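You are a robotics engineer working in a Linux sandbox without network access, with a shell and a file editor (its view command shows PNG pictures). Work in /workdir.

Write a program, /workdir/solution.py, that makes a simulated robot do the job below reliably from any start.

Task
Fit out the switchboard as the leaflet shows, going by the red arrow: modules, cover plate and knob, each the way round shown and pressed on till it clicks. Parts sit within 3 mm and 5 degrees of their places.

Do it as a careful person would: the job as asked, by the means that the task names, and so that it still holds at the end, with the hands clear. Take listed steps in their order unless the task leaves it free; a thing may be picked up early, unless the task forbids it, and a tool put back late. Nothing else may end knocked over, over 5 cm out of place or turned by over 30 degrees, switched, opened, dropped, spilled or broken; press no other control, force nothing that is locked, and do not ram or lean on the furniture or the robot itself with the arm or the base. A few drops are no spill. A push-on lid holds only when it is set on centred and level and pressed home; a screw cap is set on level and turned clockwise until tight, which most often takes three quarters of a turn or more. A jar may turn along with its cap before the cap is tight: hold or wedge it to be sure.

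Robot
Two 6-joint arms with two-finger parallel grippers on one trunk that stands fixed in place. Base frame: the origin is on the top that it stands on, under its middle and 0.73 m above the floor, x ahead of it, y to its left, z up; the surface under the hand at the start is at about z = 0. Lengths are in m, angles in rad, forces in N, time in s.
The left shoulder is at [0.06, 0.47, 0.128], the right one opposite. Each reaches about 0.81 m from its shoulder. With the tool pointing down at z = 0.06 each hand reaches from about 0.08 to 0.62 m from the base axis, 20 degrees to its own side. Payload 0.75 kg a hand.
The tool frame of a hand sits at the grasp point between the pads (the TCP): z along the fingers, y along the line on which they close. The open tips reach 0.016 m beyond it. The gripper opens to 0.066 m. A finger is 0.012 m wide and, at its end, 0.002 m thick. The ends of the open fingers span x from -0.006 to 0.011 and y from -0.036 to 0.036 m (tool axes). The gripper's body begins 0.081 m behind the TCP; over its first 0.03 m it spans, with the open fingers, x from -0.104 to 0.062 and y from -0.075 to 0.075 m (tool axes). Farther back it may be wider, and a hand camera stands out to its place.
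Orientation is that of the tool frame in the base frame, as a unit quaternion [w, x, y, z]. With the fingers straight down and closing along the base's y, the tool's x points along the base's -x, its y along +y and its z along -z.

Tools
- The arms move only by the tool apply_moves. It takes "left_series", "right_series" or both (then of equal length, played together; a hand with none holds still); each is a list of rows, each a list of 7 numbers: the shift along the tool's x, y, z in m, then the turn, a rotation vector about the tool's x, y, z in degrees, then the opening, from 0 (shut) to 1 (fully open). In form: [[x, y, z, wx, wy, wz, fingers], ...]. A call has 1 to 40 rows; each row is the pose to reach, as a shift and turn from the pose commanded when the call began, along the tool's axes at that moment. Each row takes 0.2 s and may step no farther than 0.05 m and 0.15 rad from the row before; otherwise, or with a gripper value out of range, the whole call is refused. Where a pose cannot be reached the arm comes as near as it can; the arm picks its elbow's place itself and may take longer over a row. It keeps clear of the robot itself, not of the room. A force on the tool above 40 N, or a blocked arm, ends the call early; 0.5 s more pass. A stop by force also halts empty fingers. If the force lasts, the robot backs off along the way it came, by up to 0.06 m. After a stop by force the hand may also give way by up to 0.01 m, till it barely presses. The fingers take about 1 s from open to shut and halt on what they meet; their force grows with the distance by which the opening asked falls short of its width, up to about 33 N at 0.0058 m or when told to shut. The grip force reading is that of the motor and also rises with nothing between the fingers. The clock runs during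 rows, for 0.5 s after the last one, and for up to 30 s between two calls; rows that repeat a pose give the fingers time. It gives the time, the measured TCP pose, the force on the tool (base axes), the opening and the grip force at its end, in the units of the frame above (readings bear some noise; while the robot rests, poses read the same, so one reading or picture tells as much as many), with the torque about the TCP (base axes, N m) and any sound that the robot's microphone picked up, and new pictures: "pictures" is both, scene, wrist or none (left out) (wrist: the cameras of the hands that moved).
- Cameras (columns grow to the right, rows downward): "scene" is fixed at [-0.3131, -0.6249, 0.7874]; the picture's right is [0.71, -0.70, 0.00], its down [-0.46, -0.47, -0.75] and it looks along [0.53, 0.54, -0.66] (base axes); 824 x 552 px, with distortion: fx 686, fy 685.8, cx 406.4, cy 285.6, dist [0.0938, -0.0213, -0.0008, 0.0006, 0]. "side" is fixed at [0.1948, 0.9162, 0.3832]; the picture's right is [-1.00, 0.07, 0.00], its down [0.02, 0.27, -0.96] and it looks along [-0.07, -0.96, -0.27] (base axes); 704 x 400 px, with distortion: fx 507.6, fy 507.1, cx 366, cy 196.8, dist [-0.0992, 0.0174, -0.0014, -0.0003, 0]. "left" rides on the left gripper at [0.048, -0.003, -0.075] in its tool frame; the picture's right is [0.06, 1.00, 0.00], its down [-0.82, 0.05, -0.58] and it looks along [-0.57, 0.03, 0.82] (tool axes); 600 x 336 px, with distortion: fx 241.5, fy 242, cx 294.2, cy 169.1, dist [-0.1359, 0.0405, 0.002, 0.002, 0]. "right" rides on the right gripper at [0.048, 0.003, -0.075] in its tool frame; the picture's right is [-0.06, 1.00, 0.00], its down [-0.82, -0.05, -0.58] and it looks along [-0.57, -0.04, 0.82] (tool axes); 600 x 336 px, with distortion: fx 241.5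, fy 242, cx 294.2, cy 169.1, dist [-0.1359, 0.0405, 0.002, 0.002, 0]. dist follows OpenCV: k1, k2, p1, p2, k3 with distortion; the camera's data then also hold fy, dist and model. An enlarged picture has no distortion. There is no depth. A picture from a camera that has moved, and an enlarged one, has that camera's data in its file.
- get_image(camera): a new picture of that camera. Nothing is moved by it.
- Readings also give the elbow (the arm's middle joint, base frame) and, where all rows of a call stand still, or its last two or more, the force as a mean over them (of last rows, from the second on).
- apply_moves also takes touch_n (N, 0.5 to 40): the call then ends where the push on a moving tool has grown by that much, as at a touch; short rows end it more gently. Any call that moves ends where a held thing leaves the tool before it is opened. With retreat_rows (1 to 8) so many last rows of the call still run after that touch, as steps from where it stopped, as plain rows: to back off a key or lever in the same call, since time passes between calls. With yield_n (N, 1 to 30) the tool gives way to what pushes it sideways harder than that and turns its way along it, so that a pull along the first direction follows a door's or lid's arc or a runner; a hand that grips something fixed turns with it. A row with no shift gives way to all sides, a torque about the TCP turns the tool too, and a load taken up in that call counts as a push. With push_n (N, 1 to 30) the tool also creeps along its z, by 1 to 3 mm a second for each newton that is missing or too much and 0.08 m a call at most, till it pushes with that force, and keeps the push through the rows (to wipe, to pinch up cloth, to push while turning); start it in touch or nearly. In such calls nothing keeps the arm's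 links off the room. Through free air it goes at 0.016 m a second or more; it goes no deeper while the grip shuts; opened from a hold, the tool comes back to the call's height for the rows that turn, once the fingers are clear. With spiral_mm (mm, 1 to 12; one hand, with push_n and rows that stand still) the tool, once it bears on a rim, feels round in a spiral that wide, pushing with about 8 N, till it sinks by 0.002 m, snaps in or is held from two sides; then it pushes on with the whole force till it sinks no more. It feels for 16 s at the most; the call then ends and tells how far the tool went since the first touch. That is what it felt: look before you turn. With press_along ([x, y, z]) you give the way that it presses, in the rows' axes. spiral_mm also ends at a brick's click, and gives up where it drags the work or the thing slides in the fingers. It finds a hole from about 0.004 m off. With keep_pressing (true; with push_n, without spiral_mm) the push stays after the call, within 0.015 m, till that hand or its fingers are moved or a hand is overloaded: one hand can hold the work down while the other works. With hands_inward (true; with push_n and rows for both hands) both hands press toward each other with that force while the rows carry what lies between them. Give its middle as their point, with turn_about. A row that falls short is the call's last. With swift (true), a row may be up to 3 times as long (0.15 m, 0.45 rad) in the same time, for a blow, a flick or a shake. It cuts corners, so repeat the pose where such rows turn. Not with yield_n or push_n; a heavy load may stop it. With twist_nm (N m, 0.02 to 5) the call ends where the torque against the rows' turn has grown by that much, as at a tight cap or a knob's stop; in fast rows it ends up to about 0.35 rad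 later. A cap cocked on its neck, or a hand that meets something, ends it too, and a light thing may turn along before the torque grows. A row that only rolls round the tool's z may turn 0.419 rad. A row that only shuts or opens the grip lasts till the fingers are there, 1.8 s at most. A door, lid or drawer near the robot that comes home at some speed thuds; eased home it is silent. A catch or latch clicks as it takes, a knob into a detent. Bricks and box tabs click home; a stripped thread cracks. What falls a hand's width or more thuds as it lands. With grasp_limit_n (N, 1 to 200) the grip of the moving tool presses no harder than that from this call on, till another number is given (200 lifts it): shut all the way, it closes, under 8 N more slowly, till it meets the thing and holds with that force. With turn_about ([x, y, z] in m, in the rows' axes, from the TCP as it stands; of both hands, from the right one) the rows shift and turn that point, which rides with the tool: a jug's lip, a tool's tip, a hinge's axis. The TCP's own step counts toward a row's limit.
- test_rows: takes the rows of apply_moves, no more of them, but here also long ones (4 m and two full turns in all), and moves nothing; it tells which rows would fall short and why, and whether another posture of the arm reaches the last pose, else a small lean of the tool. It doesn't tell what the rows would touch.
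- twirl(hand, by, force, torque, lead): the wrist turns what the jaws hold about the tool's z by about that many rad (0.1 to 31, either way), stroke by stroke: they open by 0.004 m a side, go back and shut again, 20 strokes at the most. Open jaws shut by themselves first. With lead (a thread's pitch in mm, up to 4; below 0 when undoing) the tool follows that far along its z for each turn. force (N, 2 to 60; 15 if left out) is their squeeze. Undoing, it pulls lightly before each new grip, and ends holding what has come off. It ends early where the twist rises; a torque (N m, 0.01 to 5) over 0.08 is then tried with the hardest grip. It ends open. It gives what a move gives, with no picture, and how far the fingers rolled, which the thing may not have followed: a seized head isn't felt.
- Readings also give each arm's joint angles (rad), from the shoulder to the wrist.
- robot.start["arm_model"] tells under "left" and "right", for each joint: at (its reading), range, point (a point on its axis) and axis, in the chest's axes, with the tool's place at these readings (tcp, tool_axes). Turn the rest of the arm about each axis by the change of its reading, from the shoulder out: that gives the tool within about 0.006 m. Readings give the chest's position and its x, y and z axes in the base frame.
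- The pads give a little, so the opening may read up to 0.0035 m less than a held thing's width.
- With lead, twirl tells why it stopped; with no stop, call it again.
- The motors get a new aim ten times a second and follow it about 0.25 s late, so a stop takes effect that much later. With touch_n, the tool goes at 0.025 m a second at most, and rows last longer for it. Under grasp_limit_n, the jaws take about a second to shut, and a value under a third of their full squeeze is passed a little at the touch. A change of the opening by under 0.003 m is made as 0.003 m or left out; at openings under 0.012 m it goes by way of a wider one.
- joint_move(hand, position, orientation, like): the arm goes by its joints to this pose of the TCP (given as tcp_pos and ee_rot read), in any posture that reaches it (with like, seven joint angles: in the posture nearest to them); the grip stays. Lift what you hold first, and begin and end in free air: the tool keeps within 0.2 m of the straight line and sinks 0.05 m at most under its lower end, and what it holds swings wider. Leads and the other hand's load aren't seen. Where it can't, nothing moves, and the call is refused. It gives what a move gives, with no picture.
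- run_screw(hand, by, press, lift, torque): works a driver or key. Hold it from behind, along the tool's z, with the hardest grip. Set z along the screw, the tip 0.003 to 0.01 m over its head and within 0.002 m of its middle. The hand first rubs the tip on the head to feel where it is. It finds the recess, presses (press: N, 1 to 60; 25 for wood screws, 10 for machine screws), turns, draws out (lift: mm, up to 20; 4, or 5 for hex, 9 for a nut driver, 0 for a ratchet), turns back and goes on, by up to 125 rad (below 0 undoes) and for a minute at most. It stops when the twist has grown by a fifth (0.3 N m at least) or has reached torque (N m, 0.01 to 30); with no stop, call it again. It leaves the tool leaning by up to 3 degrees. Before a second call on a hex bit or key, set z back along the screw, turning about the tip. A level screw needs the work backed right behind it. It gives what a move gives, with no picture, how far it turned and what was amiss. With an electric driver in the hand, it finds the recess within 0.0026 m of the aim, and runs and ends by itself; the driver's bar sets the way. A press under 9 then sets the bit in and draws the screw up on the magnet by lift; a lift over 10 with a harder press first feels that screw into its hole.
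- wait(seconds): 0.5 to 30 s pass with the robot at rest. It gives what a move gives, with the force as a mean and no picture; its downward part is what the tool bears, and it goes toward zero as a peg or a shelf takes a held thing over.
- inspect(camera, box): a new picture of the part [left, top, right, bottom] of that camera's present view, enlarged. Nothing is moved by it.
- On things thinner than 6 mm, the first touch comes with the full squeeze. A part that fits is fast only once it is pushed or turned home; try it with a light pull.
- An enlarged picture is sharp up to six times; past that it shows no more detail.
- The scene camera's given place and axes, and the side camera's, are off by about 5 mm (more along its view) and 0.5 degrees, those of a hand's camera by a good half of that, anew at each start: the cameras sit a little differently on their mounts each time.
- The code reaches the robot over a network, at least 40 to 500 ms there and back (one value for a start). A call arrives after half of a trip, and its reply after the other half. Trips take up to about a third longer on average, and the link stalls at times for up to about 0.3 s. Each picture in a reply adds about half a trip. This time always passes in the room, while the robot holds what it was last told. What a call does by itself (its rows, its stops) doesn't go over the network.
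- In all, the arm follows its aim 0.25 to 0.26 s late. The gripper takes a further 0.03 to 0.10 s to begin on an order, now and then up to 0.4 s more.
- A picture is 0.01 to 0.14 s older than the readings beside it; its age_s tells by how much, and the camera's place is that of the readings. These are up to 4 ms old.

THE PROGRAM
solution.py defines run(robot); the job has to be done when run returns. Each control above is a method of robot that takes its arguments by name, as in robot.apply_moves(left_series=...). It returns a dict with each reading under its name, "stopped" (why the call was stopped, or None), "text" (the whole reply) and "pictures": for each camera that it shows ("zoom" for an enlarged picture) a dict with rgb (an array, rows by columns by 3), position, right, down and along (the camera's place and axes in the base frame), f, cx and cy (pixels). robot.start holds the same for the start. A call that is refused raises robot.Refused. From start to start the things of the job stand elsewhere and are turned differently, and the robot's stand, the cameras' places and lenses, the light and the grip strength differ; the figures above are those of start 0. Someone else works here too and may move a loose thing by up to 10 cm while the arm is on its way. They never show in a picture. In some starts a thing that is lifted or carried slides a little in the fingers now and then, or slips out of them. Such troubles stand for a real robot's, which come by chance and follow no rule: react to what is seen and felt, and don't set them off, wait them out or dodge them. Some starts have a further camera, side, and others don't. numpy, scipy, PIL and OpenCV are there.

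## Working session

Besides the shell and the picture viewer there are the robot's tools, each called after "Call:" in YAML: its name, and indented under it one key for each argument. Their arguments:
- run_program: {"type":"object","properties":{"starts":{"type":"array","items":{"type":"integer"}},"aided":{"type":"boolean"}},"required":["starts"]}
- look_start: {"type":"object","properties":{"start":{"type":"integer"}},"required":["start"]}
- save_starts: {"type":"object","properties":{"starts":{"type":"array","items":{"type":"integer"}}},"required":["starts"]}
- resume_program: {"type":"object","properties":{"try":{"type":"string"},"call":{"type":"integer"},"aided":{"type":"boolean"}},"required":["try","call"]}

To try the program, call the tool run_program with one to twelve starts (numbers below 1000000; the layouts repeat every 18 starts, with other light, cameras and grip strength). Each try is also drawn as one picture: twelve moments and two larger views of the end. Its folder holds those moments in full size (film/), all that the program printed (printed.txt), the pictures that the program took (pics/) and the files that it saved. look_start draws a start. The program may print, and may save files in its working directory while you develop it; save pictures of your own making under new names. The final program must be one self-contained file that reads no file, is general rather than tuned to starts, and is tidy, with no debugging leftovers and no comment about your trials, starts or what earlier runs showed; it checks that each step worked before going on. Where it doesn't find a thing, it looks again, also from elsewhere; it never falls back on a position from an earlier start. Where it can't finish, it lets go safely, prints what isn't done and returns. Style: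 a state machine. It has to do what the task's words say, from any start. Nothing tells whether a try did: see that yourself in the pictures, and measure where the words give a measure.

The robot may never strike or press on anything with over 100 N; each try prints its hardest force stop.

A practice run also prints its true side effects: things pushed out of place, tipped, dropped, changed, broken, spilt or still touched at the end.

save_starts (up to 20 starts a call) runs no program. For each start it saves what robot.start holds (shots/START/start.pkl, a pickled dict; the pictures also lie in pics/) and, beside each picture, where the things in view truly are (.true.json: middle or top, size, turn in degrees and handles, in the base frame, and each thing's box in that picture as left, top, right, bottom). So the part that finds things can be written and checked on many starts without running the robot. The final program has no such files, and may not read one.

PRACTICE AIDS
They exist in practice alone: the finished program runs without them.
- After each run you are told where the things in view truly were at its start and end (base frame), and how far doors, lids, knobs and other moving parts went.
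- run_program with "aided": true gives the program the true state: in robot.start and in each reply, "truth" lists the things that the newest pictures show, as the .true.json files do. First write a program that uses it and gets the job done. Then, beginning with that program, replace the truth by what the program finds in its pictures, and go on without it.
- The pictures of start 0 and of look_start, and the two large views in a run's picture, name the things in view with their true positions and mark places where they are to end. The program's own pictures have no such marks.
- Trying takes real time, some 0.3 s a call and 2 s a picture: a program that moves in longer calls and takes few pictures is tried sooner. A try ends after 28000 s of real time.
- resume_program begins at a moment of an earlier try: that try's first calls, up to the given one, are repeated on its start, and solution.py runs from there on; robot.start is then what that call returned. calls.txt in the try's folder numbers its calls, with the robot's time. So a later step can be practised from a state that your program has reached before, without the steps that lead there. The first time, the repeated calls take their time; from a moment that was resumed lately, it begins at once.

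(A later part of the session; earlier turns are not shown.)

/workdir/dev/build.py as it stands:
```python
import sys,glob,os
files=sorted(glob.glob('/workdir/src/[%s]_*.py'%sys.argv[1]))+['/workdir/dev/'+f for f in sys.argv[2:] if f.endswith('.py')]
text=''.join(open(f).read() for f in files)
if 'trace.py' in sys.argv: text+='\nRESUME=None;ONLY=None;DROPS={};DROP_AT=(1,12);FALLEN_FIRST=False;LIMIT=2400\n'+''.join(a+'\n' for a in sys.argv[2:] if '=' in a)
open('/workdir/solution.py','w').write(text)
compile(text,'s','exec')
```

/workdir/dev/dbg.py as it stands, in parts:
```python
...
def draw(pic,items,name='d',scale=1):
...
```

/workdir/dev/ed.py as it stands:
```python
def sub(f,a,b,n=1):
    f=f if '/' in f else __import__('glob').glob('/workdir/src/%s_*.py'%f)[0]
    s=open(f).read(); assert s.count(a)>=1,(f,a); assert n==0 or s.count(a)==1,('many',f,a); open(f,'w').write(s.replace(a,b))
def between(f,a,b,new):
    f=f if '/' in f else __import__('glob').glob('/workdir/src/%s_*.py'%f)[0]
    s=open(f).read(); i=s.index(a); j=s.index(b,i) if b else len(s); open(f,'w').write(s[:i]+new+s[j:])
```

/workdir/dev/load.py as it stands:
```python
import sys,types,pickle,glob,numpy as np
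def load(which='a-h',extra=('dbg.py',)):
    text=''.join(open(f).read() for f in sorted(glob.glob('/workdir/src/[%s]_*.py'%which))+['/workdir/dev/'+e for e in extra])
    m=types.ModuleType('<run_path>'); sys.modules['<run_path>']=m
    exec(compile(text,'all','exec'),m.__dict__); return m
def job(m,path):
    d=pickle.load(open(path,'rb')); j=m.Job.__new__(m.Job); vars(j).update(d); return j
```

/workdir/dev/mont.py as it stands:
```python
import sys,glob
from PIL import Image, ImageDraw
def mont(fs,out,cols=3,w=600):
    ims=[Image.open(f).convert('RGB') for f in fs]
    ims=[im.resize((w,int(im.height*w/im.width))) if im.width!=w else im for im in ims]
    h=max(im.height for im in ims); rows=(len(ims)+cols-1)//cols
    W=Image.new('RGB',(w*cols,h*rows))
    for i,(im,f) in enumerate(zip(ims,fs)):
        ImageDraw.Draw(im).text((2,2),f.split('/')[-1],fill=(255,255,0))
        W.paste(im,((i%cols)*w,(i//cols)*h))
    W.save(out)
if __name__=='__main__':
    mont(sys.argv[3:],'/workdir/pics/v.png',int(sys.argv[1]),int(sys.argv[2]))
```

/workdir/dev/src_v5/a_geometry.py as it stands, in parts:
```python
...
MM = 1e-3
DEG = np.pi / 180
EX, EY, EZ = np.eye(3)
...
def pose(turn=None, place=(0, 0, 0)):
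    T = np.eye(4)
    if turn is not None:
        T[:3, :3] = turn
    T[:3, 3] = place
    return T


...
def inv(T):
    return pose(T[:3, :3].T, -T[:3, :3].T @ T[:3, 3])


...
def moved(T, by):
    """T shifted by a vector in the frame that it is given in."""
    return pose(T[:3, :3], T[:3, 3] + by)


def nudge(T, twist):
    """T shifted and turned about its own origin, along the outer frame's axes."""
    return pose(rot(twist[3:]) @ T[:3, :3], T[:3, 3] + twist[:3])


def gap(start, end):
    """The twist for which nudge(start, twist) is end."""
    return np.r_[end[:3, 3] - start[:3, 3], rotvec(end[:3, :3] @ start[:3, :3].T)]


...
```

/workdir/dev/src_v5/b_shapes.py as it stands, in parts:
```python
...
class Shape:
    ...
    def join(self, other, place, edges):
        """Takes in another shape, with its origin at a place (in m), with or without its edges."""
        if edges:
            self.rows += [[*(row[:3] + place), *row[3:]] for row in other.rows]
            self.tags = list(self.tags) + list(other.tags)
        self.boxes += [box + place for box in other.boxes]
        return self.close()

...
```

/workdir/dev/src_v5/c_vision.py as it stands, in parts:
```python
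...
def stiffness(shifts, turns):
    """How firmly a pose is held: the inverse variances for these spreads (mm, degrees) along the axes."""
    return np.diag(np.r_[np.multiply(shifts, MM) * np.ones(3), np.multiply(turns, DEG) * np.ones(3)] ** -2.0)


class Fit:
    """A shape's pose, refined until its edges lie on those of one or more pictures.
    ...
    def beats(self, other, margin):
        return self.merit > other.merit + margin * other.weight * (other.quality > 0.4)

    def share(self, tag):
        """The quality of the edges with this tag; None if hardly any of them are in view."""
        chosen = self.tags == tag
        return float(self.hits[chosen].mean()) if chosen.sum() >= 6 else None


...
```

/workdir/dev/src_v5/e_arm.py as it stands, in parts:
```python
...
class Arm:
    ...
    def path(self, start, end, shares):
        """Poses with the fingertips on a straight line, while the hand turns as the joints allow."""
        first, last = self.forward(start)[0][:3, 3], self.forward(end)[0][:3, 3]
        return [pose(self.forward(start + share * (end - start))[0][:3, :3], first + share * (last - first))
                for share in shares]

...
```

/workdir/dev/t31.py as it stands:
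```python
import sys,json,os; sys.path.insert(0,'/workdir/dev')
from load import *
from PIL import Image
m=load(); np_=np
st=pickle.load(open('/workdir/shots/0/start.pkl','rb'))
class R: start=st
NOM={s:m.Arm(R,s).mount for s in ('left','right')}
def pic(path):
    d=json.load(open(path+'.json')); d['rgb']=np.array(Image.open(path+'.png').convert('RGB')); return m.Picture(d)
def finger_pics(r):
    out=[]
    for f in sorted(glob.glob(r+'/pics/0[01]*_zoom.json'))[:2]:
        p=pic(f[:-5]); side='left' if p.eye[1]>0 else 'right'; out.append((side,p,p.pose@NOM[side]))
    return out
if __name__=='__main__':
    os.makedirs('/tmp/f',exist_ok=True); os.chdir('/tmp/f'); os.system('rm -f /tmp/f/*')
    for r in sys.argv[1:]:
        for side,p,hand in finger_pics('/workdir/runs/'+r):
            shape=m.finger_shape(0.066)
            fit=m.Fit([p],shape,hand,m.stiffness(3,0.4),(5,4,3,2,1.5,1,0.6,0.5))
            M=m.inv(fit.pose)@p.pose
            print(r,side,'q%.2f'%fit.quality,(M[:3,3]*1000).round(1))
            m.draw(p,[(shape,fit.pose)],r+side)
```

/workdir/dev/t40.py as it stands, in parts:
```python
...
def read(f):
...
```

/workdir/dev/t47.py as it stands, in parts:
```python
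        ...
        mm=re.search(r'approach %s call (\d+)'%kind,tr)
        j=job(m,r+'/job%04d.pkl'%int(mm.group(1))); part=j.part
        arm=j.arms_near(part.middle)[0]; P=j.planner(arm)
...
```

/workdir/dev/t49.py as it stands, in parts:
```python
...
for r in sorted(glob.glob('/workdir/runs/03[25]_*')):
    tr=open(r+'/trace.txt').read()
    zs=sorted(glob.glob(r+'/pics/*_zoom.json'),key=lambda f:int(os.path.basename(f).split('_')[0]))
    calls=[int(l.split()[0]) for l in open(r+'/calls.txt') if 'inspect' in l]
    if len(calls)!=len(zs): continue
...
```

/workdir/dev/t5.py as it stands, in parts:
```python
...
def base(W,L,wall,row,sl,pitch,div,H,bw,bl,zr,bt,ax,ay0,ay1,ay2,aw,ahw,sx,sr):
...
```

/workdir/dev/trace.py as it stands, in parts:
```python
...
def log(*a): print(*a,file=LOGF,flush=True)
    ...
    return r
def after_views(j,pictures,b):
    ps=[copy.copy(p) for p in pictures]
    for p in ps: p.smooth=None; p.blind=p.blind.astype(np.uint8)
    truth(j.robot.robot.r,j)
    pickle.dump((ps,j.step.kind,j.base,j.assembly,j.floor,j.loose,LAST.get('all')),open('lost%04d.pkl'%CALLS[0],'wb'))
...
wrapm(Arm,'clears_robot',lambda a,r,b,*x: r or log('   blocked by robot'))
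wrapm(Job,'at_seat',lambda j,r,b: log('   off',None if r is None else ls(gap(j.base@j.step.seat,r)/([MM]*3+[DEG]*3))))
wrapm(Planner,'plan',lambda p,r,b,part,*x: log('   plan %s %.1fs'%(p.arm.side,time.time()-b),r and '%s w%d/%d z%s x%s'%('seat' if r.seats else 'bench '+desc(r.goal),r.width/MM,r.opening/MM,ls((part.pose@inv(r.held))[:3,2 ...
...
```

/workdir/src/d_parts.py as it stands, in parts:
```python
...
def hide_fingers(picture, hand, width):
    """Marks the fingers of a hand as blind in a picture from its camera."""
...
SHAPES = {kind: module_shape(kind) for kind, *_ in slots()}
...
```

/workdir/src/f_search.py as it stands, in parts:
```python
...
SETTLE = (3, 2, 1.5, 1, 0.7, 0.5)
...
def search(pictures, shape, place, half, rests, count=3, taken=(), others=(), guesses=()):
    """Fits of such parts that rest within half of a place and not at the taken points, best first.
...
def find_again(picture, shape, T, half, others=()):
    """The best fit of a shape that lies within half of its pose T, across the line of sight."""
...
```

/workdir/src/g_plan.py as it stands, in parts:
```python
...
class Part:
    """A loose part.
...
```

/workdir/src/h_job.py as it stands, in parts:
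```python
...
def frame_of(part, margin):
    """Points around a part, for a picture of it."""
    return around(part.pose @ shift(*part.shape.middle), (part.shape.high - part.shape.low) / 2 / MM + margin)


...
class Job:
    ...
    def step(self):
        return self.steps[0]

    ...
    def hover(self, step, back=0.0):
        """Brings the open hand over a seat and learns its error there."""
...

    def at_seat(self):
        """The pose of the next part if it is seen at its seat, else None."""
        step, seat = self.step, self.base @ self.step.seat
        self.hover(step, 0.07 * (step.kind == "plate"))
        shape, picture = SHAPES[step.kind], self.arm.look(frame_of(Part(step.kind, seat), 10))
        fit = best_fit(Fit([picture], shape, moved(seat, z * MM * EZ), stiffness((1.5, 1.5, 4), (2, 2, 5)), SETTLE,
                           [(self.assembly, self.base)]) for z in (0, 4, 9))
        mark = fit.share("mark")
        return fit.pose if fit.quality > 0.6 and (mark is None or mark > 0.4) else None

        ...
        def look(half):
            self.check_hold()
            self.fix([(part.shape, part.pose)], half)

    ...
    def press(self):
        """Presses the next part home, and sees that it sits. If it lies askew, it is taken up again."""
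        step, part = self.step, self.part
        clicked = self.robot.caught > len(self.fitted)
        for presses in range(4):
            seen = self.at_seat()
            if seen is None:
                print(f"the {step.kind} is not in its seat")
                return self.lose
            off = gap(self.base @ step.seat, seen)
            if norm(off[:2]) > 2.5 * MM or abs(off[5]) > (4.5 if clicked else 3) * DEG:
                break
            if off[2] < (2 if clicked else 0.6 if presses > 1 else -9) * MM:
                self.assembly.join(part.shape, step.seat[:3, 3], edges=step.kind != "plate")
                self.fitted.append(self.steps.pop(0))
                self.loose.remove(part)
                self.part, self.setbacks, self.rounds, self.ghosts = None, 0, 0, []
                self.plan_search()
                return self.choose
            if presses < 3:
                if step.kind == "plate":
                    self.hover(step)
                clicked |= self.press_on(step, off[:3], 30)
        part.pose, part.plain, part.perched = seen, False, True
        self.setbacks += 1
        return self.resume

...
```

```bash
cd /workdir/dev; cat > t50.py <<'E'
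from t31 import *
import re,cv2
os.makedirs('/tmp/f',exist_ok=True); os.chdir('/tmp/f'); os.system('rm -f /tmp/f/*')
for r in sorted(glob.glob('/workdir/runs/03[258]_*')):
    tr=open(r+'/trace.txt').read()
    zs=sorted(glob.glob(r+'/pics/*_zoom.json'),key=lambda f:int(os.path.basename(f).split('_')[0]))
    calls=[int(l.split()[0]) for l in open(r+'/calls.txt') if 'inspect' in l]
    c0=int(re.findall(r'press plate call (\d+)',tr)[0 if '236' in r else -1]); j=job(m,r+'/job%04d.pkl'%c0)
    c1=int(re.search(r'\n\w+ \w* ?call (\d+)',tr[tr.index('press plate call %d'%c0):]).group(1))
    idx=[k for k,x in enumerate(calls) if c0<x<=c1]
    seat=j.base@j.step.seat; shape=m.SHAPES['plate']
    for name,(a,b) in (('before',idx[:2]),('after',idx[-2:])):
      for blur in ((0.8,1.4) if name=='after' else (0.8,)):
        pa,pb=pic(zs[a][:-5]),pic(zs[b][:-5])
        for p in (pa,pb): p.smooth=cv2.GaussianBlur(p.rgb.astype(np.float32),(0,0),blur)
        arm=j.arm
        hand=pa.pose@NOM[arm.side]
        P=m.nudge(hand,arm.error)@m.inv(arm.mount)
        pa.pose=P; m.hide_fingers(pa,P@arm.mount,0.066)
        f=m.find_again(pa,j.assembly,j.base,0.02,[(shape,seat)])
        pb.pose=j.base@m.inv(f.pose)@P; m.hide_fingers(pb,pb.pose@arm.mount,0.066)
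        fits=[m.Fit([pb],shape,m.moved(seat,z*1e-3*m.EZ),m.stiffness((1.5,1.5,4),(2,2,5)),m.SETTLE,[(j.assembly,j.base)]) for z in (0,4,9)]
        print(r[-12:],name,blur,'base%.2f'%f.quality,' | '.join('q%.2f w%d z%.1f r%.1f'%(g.quality,g.weight,m.gap(seat,g.pose)[2]*1e3,m.gap(seat,g.pose)[3]/m.DEG) for g in fits))
        if '236' in r and name=='after' and blur>1:
            for g in fits[:2]: m.draw(pb,[(shape,g.pose,[(j.assembly,j.base)])],'p')
E
python3 t50.py; python3 mont.py 2 800 /tmp/f/*.jpg
```

```text
032_start105 before 0.8 base0.77 q0.91 w459 z1.1 r0.1 | q0.91 w459 z1.1 r0.1 | q0.52 w537 z9.2 r2.1
032_start105 after 0.8 base0.77 q0.87 w457 z0.1 r0.0 | q0.80 w458 z5.2 r-2.8 | q0.52 w536 z9.1 r2.6
032_start105 after 1.4 base0.69 q0.72 w456 z0.5 r-0.3 | q0.72 w454 z0.5 r-0.4 | q0.48 w518 z9.9 r0.2
032_start110 before 0.8 base0.72 q0.93 w461 z0.6 r0.3 | q0.93 w461 z0.6 r0.2 | q0.57 w521 z10.4 r0.1
032_start110 after 0.8 base0.73 q0.92 w456 z-0.5 r0.2 | q0.73 w447 z1.7 r-1.0 | q0.55 w502 z5.8 r0.2
032_start110 after 1.4 base0.68 q0.72 w456 z-0.1 r-0.1 | q0.68 w455 z1.6 r-1.4 | q0.54 w457 z6.2 r-2.0
032_start115 before 0.8 base0.86 q0.91 w452 z1.2 r0.1 | q0.91 w452 z1.2 r0.1 | q0.58 w466 z3.4 r-0.4
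032_start115 after 0.8 base0.85 q0.91 w454 z0.2 r0.0 | q0.71 w453 z2.5 r-1.2 | q0.62 w476 z3.8 r1.1
032_start115 after 1.4 base0.78 q0.80 w408 z-0.3 r0.4 | q0.78 w439 z0.3 r-0.6 | q0.54 w468 z3.6 r-0.5
032_start120 before 0.8 base0.71 q0.84 w461 z1.5 r0.0 | q0.84 w461 z1.5 r0.0 | q0.58 w471 z4.1 r-0.2
032_start120 after 0.8 base0.70 q0.88 w442 z0.3 r0.1 | q0.77 w460 z5.2 r-2.6 | q0.54 w491 z7.7 r2.1
032_start120 after 1.4 base0.63 q0.75 w435 z0.6 r-0.3 | q0.71 w459 z3.1 r-1.7 | q0.54 w477 z7.1 r-1.7
032_start123 before 0.8 base0.74 q0.87 w457 z1.3 r0.2 | q0.87 w457 z1.3 r0.2 | q0.57 w496 z6.2 r1.7
032_start123 after 0.8 base0.73 q0.90 w437 z0.3 r0.1 | q0.85 w431 z0.6 r-0.8 | q0.47 w548 z9.3 r2.6
032_start123 after 1.4 base0.68 q0.73 w445 z0.7 r-0.1 | q0.73 w453 z3.0 r-1.6 | q0.44 w487 z9.2 r-0.9
032_start128 before 0.8 base0.87 q0.93 w460 z1.1 r0.0 | q0.93 w460 z1.1 r0.0 | q0.58 w511 z7.5 r-0.5
032_start128 after 0.8 base0.87 q0.93 w455 z-0.0 r-0.0 | q0.70 w453 z3.5 r-2.2 | q0.49 w508 z9.2 r0.7
032_start128 after 1.4 base0.82 q0.81 w424 z-0.2 r0.1 | q0.83 w434 z1.1 r-1.2 | q0.52 w509 z7.6 r2.0
035_start188 before 0.8 base0.73 q0.82 w463 z1.4 r0.0 | q0.82 w463 z1.4 r-0.0 | q0.60 w479 z5.4 r0.7
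035_start188 after 0.8 base0.71 q0.83 w458 z0.2 r0.0 | q0.71 w458 z3.6 r-2.2 | q0.54 w498 z8.2 r2.0
035_start188 after 1.4 base0.65 q0.75 w445 z0.6 r-0.4 | q0.75 w445 z0.6 r-0.4 | q0.48 w528 z10.0 r1.0
035_start210 before 0.8 base0.75 q0.94 w459 z1.0 r0.0 | q0.94 w459 z1.0 r0.0 | q0.48 w515 z9.9 r0.7
035_start210 after 0.8 base0.77 q0.93 w442 z-0.1 r0.0 | q0.75 w436 z1.6 r-1.4 | q0.50 w512 z8.4 r1.0
035_start210 after 1.4 base0.72 q0.81 w443 z0.3 r-0.2 | q0.85 w428 z0.8 r-1.1 | q0.47 w498 z7.5 r-0.8
035_start211 before 0.8 base0.78 q0.91 w449 z1.1 r0.0 | q0.91 w450 z1.1 r0.0 | q0.51 w479 z6.6 r-0.1
035_start211 after 0.8 base0.79 q0.91 w445 z-0.0 r0.0 | q0.78 w458 z4.4 r-2.5 | q0.51 w522 z10.5 r0.6
035_start211 after 1.4 base0.71 q0.73 w443 z0.3 r-0.2 | q0.77 w458 z3.8 r-2.2 | q0.46 w524 z10.9 r0.2
035_start212 before 0.8 base0.76 q0.91 w460 z1.0 r0.1 | q0.90 w460 z1.0 r0.1 | q0.55 w487 z6.7 r-0.1
035_start212 after 0.8 base0.78 q0.90 w446 z-0.0 r0.0 | q0.71 w459 z3.7 r-2.2 | q0.55 w510 z8.0 r0.2
035_start212 after 1.4 base0.72 q0.71 w440 z0.2 r-0.2 | q0.78 w453 z3.3 r-2.0 | q0.52 w532 z10.0 r1.3
035_start213 before 0.8 base0.76 q0.86 w461 z1.4 r0.1 | q0.85 w461 z1.4 r0.1 | q0.61 w470 z5.6 r-1.6
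035_start213 after 0.8 base0.75 q0.85 w457 z0.4 r0.0 | q0.78 w457 z1.6 r-1.2 | q0.52 w474 z5.5 r-0.9
035_start213 after 1.4 base0.69 q0.72 w457 z0.7 r-0.3 | q0.69 w458 z1.3 r-0.6 | q0.52 w536 z11.0 r0.8
035_start214 before 0.8 base0.83 q0.89 w460 z1.1 r0.1 | q0.69 w458 z3.4 r-1.2 | q0.61 w480 z5.8 r0.7
035_start214 after 0.8 base0.84 q0.85 w456 z0.1 r-0.0 | q0.79 w460 z5.0 r-2.7 | q0.53 w514 z8.9 r2.1
035_start214 after 1.4 base0.77 q0.76 w442 z0.3 r-0.3 | q0.76 w459 z4.2 r-2.4 | q0.48 w521 z9.8 r0.8
038_start228 before 0.8 base0.73 q0.85 w462 z1.5 r0.0 | q0.85 w462 z1.5 r0.0 | q0.51 w478 z7.0 r2.4
038_start228 after 0.8 base0.72 q0.87 w429 z-0.3 r0.3 | q0.87 w456 z0.1 r0.1 | q0.52 w498 z8.2 r2.6
038_start228 after 1.4 base0.65 q0.70 w437 z0.5 r-0.3 | q0.68 w456 z1.6 r-1.1 | q0.45 w520 z9.7 r0.8
038_start236 before 0.8 base0.86 q0.91 w462 z1.1 r0.0 | q0.91 w462 z1.1 r0.0 | q0.60 w484 z6.4 r-1.4
038_start236 after 0.8 base0.87 q0.88 w457 z0.0 r-0.0 | q0.81 w460 z5.1 r-2.9 | q0.52 w506 z8.2 r-0.0
038_start236 after 1.4 base0.81 q0.76 w433 z0.2 r-0.3 | q0.78 w458 z3.7 r-2.3 | q0.54 w533 z10.3 r1.0
038_start241 before 0.8 base0.83 q0.91 w461 z0.9 r0.1 | q0.91 w461 z0.9 r0.1 | q0.58 w475 z9.3 r0.0
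038_start241 after 0.8 base0.83 q0.91 w456 z-0.1 r-0.0 | q0.82 w461 z5.1 r-2.8 | q0.60 w471 z3.8 r0.2
038_start241 after 1.4 base0.79 q0.71 w456 z0.2 r-0.2 | q0.70 w446 z1.6 r-1.2 | q0.49 w482 z9.1 r-0.3
038_start248 before 0.8 base0.78 q0.92 w459 z0.9 r0.1 | q0.74 w458 z3.4 r-1.3 | q0.48 w510 z8.6 r0.8
038_start248 after 0.8 base0.83 q0.92 w450 z-0.1 r0.0 | q0.73 w456 z3.1 r-1.7 | q0.53 w528 z8.4 r2.9
038_start248 after 1.4 base0.76 q0.74 w448 z0.2 r-0.2 | q0.71 w443 z2.3 r-1.7 | q0.42 w504 z9.3 r1.1
038_start249 before 0.8 base0.84 q0.90 w460 z1.3 r0.1 | q0.90 w460 z1.3 r0.1 | q0.51 w479 z6.6 r-1.6
038_start249 after 0.8 base0.84 q0.90 w454 z0.2 r0.1 | q0.80 w464 z5.9 r-2.9 | q0.54 w476 z6.9 r2.6
038_start249 after 1.4 base0.77 q0.73 w453 z0.6 r-0.2 | q0.73 w453 z0.6 r-0.3 | q0.47 w533 z11.6 r0.1
038_start251 before 0.8 base0.76 q0.95 w457 z0.9 r0.1 | q0.92 w434 z0.8 r-0.6 | q0.57 w511 z7.3 r0.1
038_start251 after 0.8 base0.76 q0.93 w452 z-0.1 r0.0 | q0.72 w450 z3.1 r-2.0 | q0.52 w509 z8.7 r0.9
038_start251 after 1.4 base0.71 q0.75 w445 z0.2 r-0.2 | q0.77 w439 z2.1 r-1.6 | q0.45 w510 z9.5 r1.1
```

View /workdir/pics/v.png

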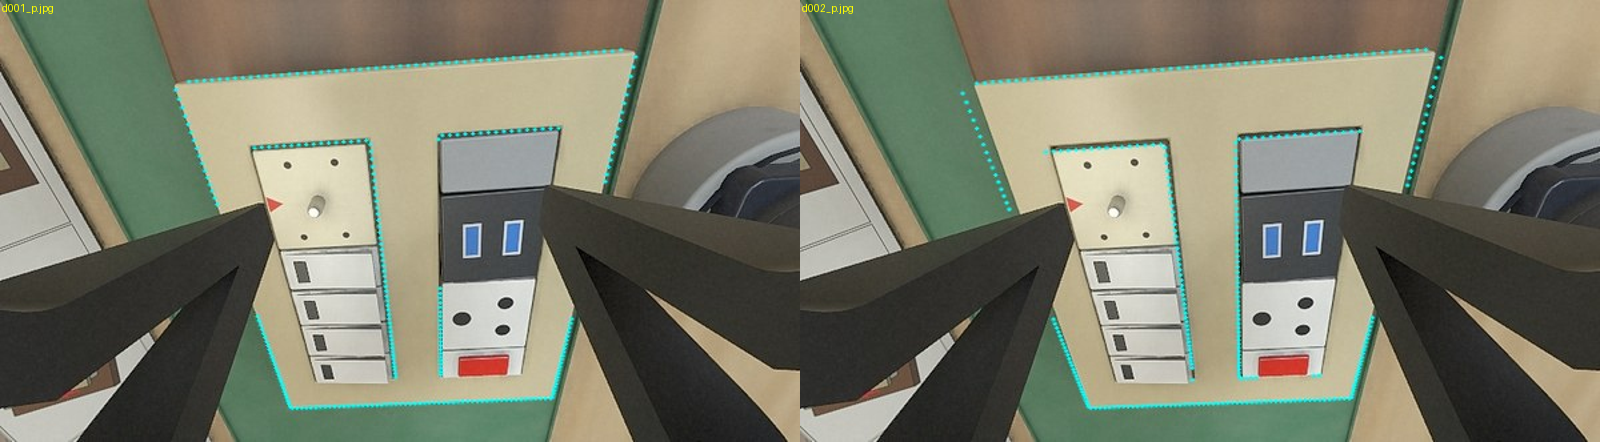

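```bash
cd /workdir/dev; cat > e1.py <<'E'
from ed import *
between('h','''    def at_seat(self):''','''        mark = fit.share("mark")''','''    def at_seat(self, clicked):
        """The pose of the next part if it is seen at its seat, else None. After a click it is most likely down."""
        step, seat = self.step, self.base @ self.step.seat
        self.hover(step, 0.07 * (step.kind == "plate"))
        shape, picture = SHAPES[step.kind], self.arm.look(frame_of(Part(step.kind, seat), 10))
        down, *raised = (Fit([picture], shape, moved(seat, z * MM * EZ), stiffness((1.5, 1.5, 4), (2, 2, 5)), SETTLE,
                             [(self.assembly, self.base)]) for z in (0, 4, 9))
        fit = best_fit([down] + [fit for fit in raised if fit.beats(down, 0.12 * clicked)])
''')
sub('h','''self.at_seat()''','''self.at_seat(clicked)''')
sub('h','''            if off[2] < (2 if clicked else 0.6 if presses > 1 else -9) * MM:
''','''            if clicked and off[2] < 2 * MM or presses > 1 and off[2] < (4 if clicked else 0.6) * MM:
''')
sub('/workdir/dev/trace.py',"lambda j,r,b: log('   off'","lambda j,r,b,c: log('   off'")
sub('/workdir/dev/trace.py',"""def after_views(""","""_bf=best_fit
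def best_fit(fits):
    f=_bf(fits); LAST['fit']=f; return f
def after_views(""")
sub('/workdir/dev/trace.py',"""/([MM]*3+[DEG]*3))))""","""/([MM]*3+[DEG]*3)),'q%.2f'%LAST['fit'].quality,'m%.2f'%(LAST['fit'].share('mark') or 0)))""")
E
python3 e1.py; cat > t51.py <<'E'
import glob,re,sys,numpy as np,collections
S=collections.defaultdict(list)
for f in sorted(glob.glob('/workdir/runs/%s_*/trace.txt'%sys.argv[1])):
    state=None; last=None
    L=open(f).read().split('\n')
    for i,l in enumerate(L):
        w=l.split()
        if len(w)>2 and w[2]=='call': state,kind=w[0],w[1]
        m=re.match(r'\s+see \d+ (\w+) q([\d.]+) v([\d.]+)',l)
        if m:
            k=(state,m.group(1) if m.group(1)!='base' else 'base/'+(kind if kind in('plate','knob') else 'mod'))
            if last==k and m.group(1)!='base': S[k][-1]=max(S[k][-1],float(m.group(2)))
            else: S[k].append(float(m.group(2)))
            last=k
        else: last=None
        m=re.match(r'\s+search \d+ (\w+) \[.*?\] p(\d) n(\d+) \d+s ?(\S*)',l)
        if m and state=='approach': S[state,m.group(1)].append(float(m.group(4) or 0))
        m=re.match(r'\s+off .* q([\d.]+) m([\d.]+)',l)
        if m: S['seat',kind].append(float(m.group(1))); S['seatmark',kind].append(float(m.group(2)))
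for st in sorted({k[0] for k in S}): print(st,'; '.join('%s %s'%(k[1],' '.join('%.2f'%x for x in sorted(S[k])[:2])) for k in sorted(S) if k[0]==st))
E
python3 t51.py 038
```

```text
approach blank 0.59 0.74; charger 0.00 0.72; indicator 0.84 0.86; knob 0.00 0.62; plate 0.76 0.85; regulator 0.82 0.86; socket 0.00 0.00; switch 0.00 0.00
dismiss base/mod 0.86
find_base base/mod 0.74 0.77
grasp blank 0.65 0.72; charger 0.76 0.81; indicator 0.87 0.88; knob 0.00 0.83; plate 0.83 0.84; regulator 0.69 0.74; socket 0.83 0.84; switch 0.00 0.00
insert base/knob 0.67 0.67; base/mod 0.61 0.64; base/plate 0.70 0.70; blank 0.70 0.72; charger 0.75 0.77; indicator 0.84 0.85; knob 0.89 0.91; plate 0.73 0.74; regulator 0.67 0.71; socket 0.75 0.78; switch 0.77 0.78
lose base/plate 0.64 0.65
press base/knob 0.71 0.71; base/mod 0.67 0.67; base/plate 0.61 0.63
set_down regulator 0.85; switch 0.48 0.56
```

```bash
cd /workdir && python3 dev/build.py a-h && awk 'length>120' solution.py && wc -l solution.py && python3 -c "import ast;ast.parse(open('solution.py').read())" && ls runs | tail -5
```

```text
1969 solution.py
038_start236
038_start241
038_start248
038_start249
038_start251
```

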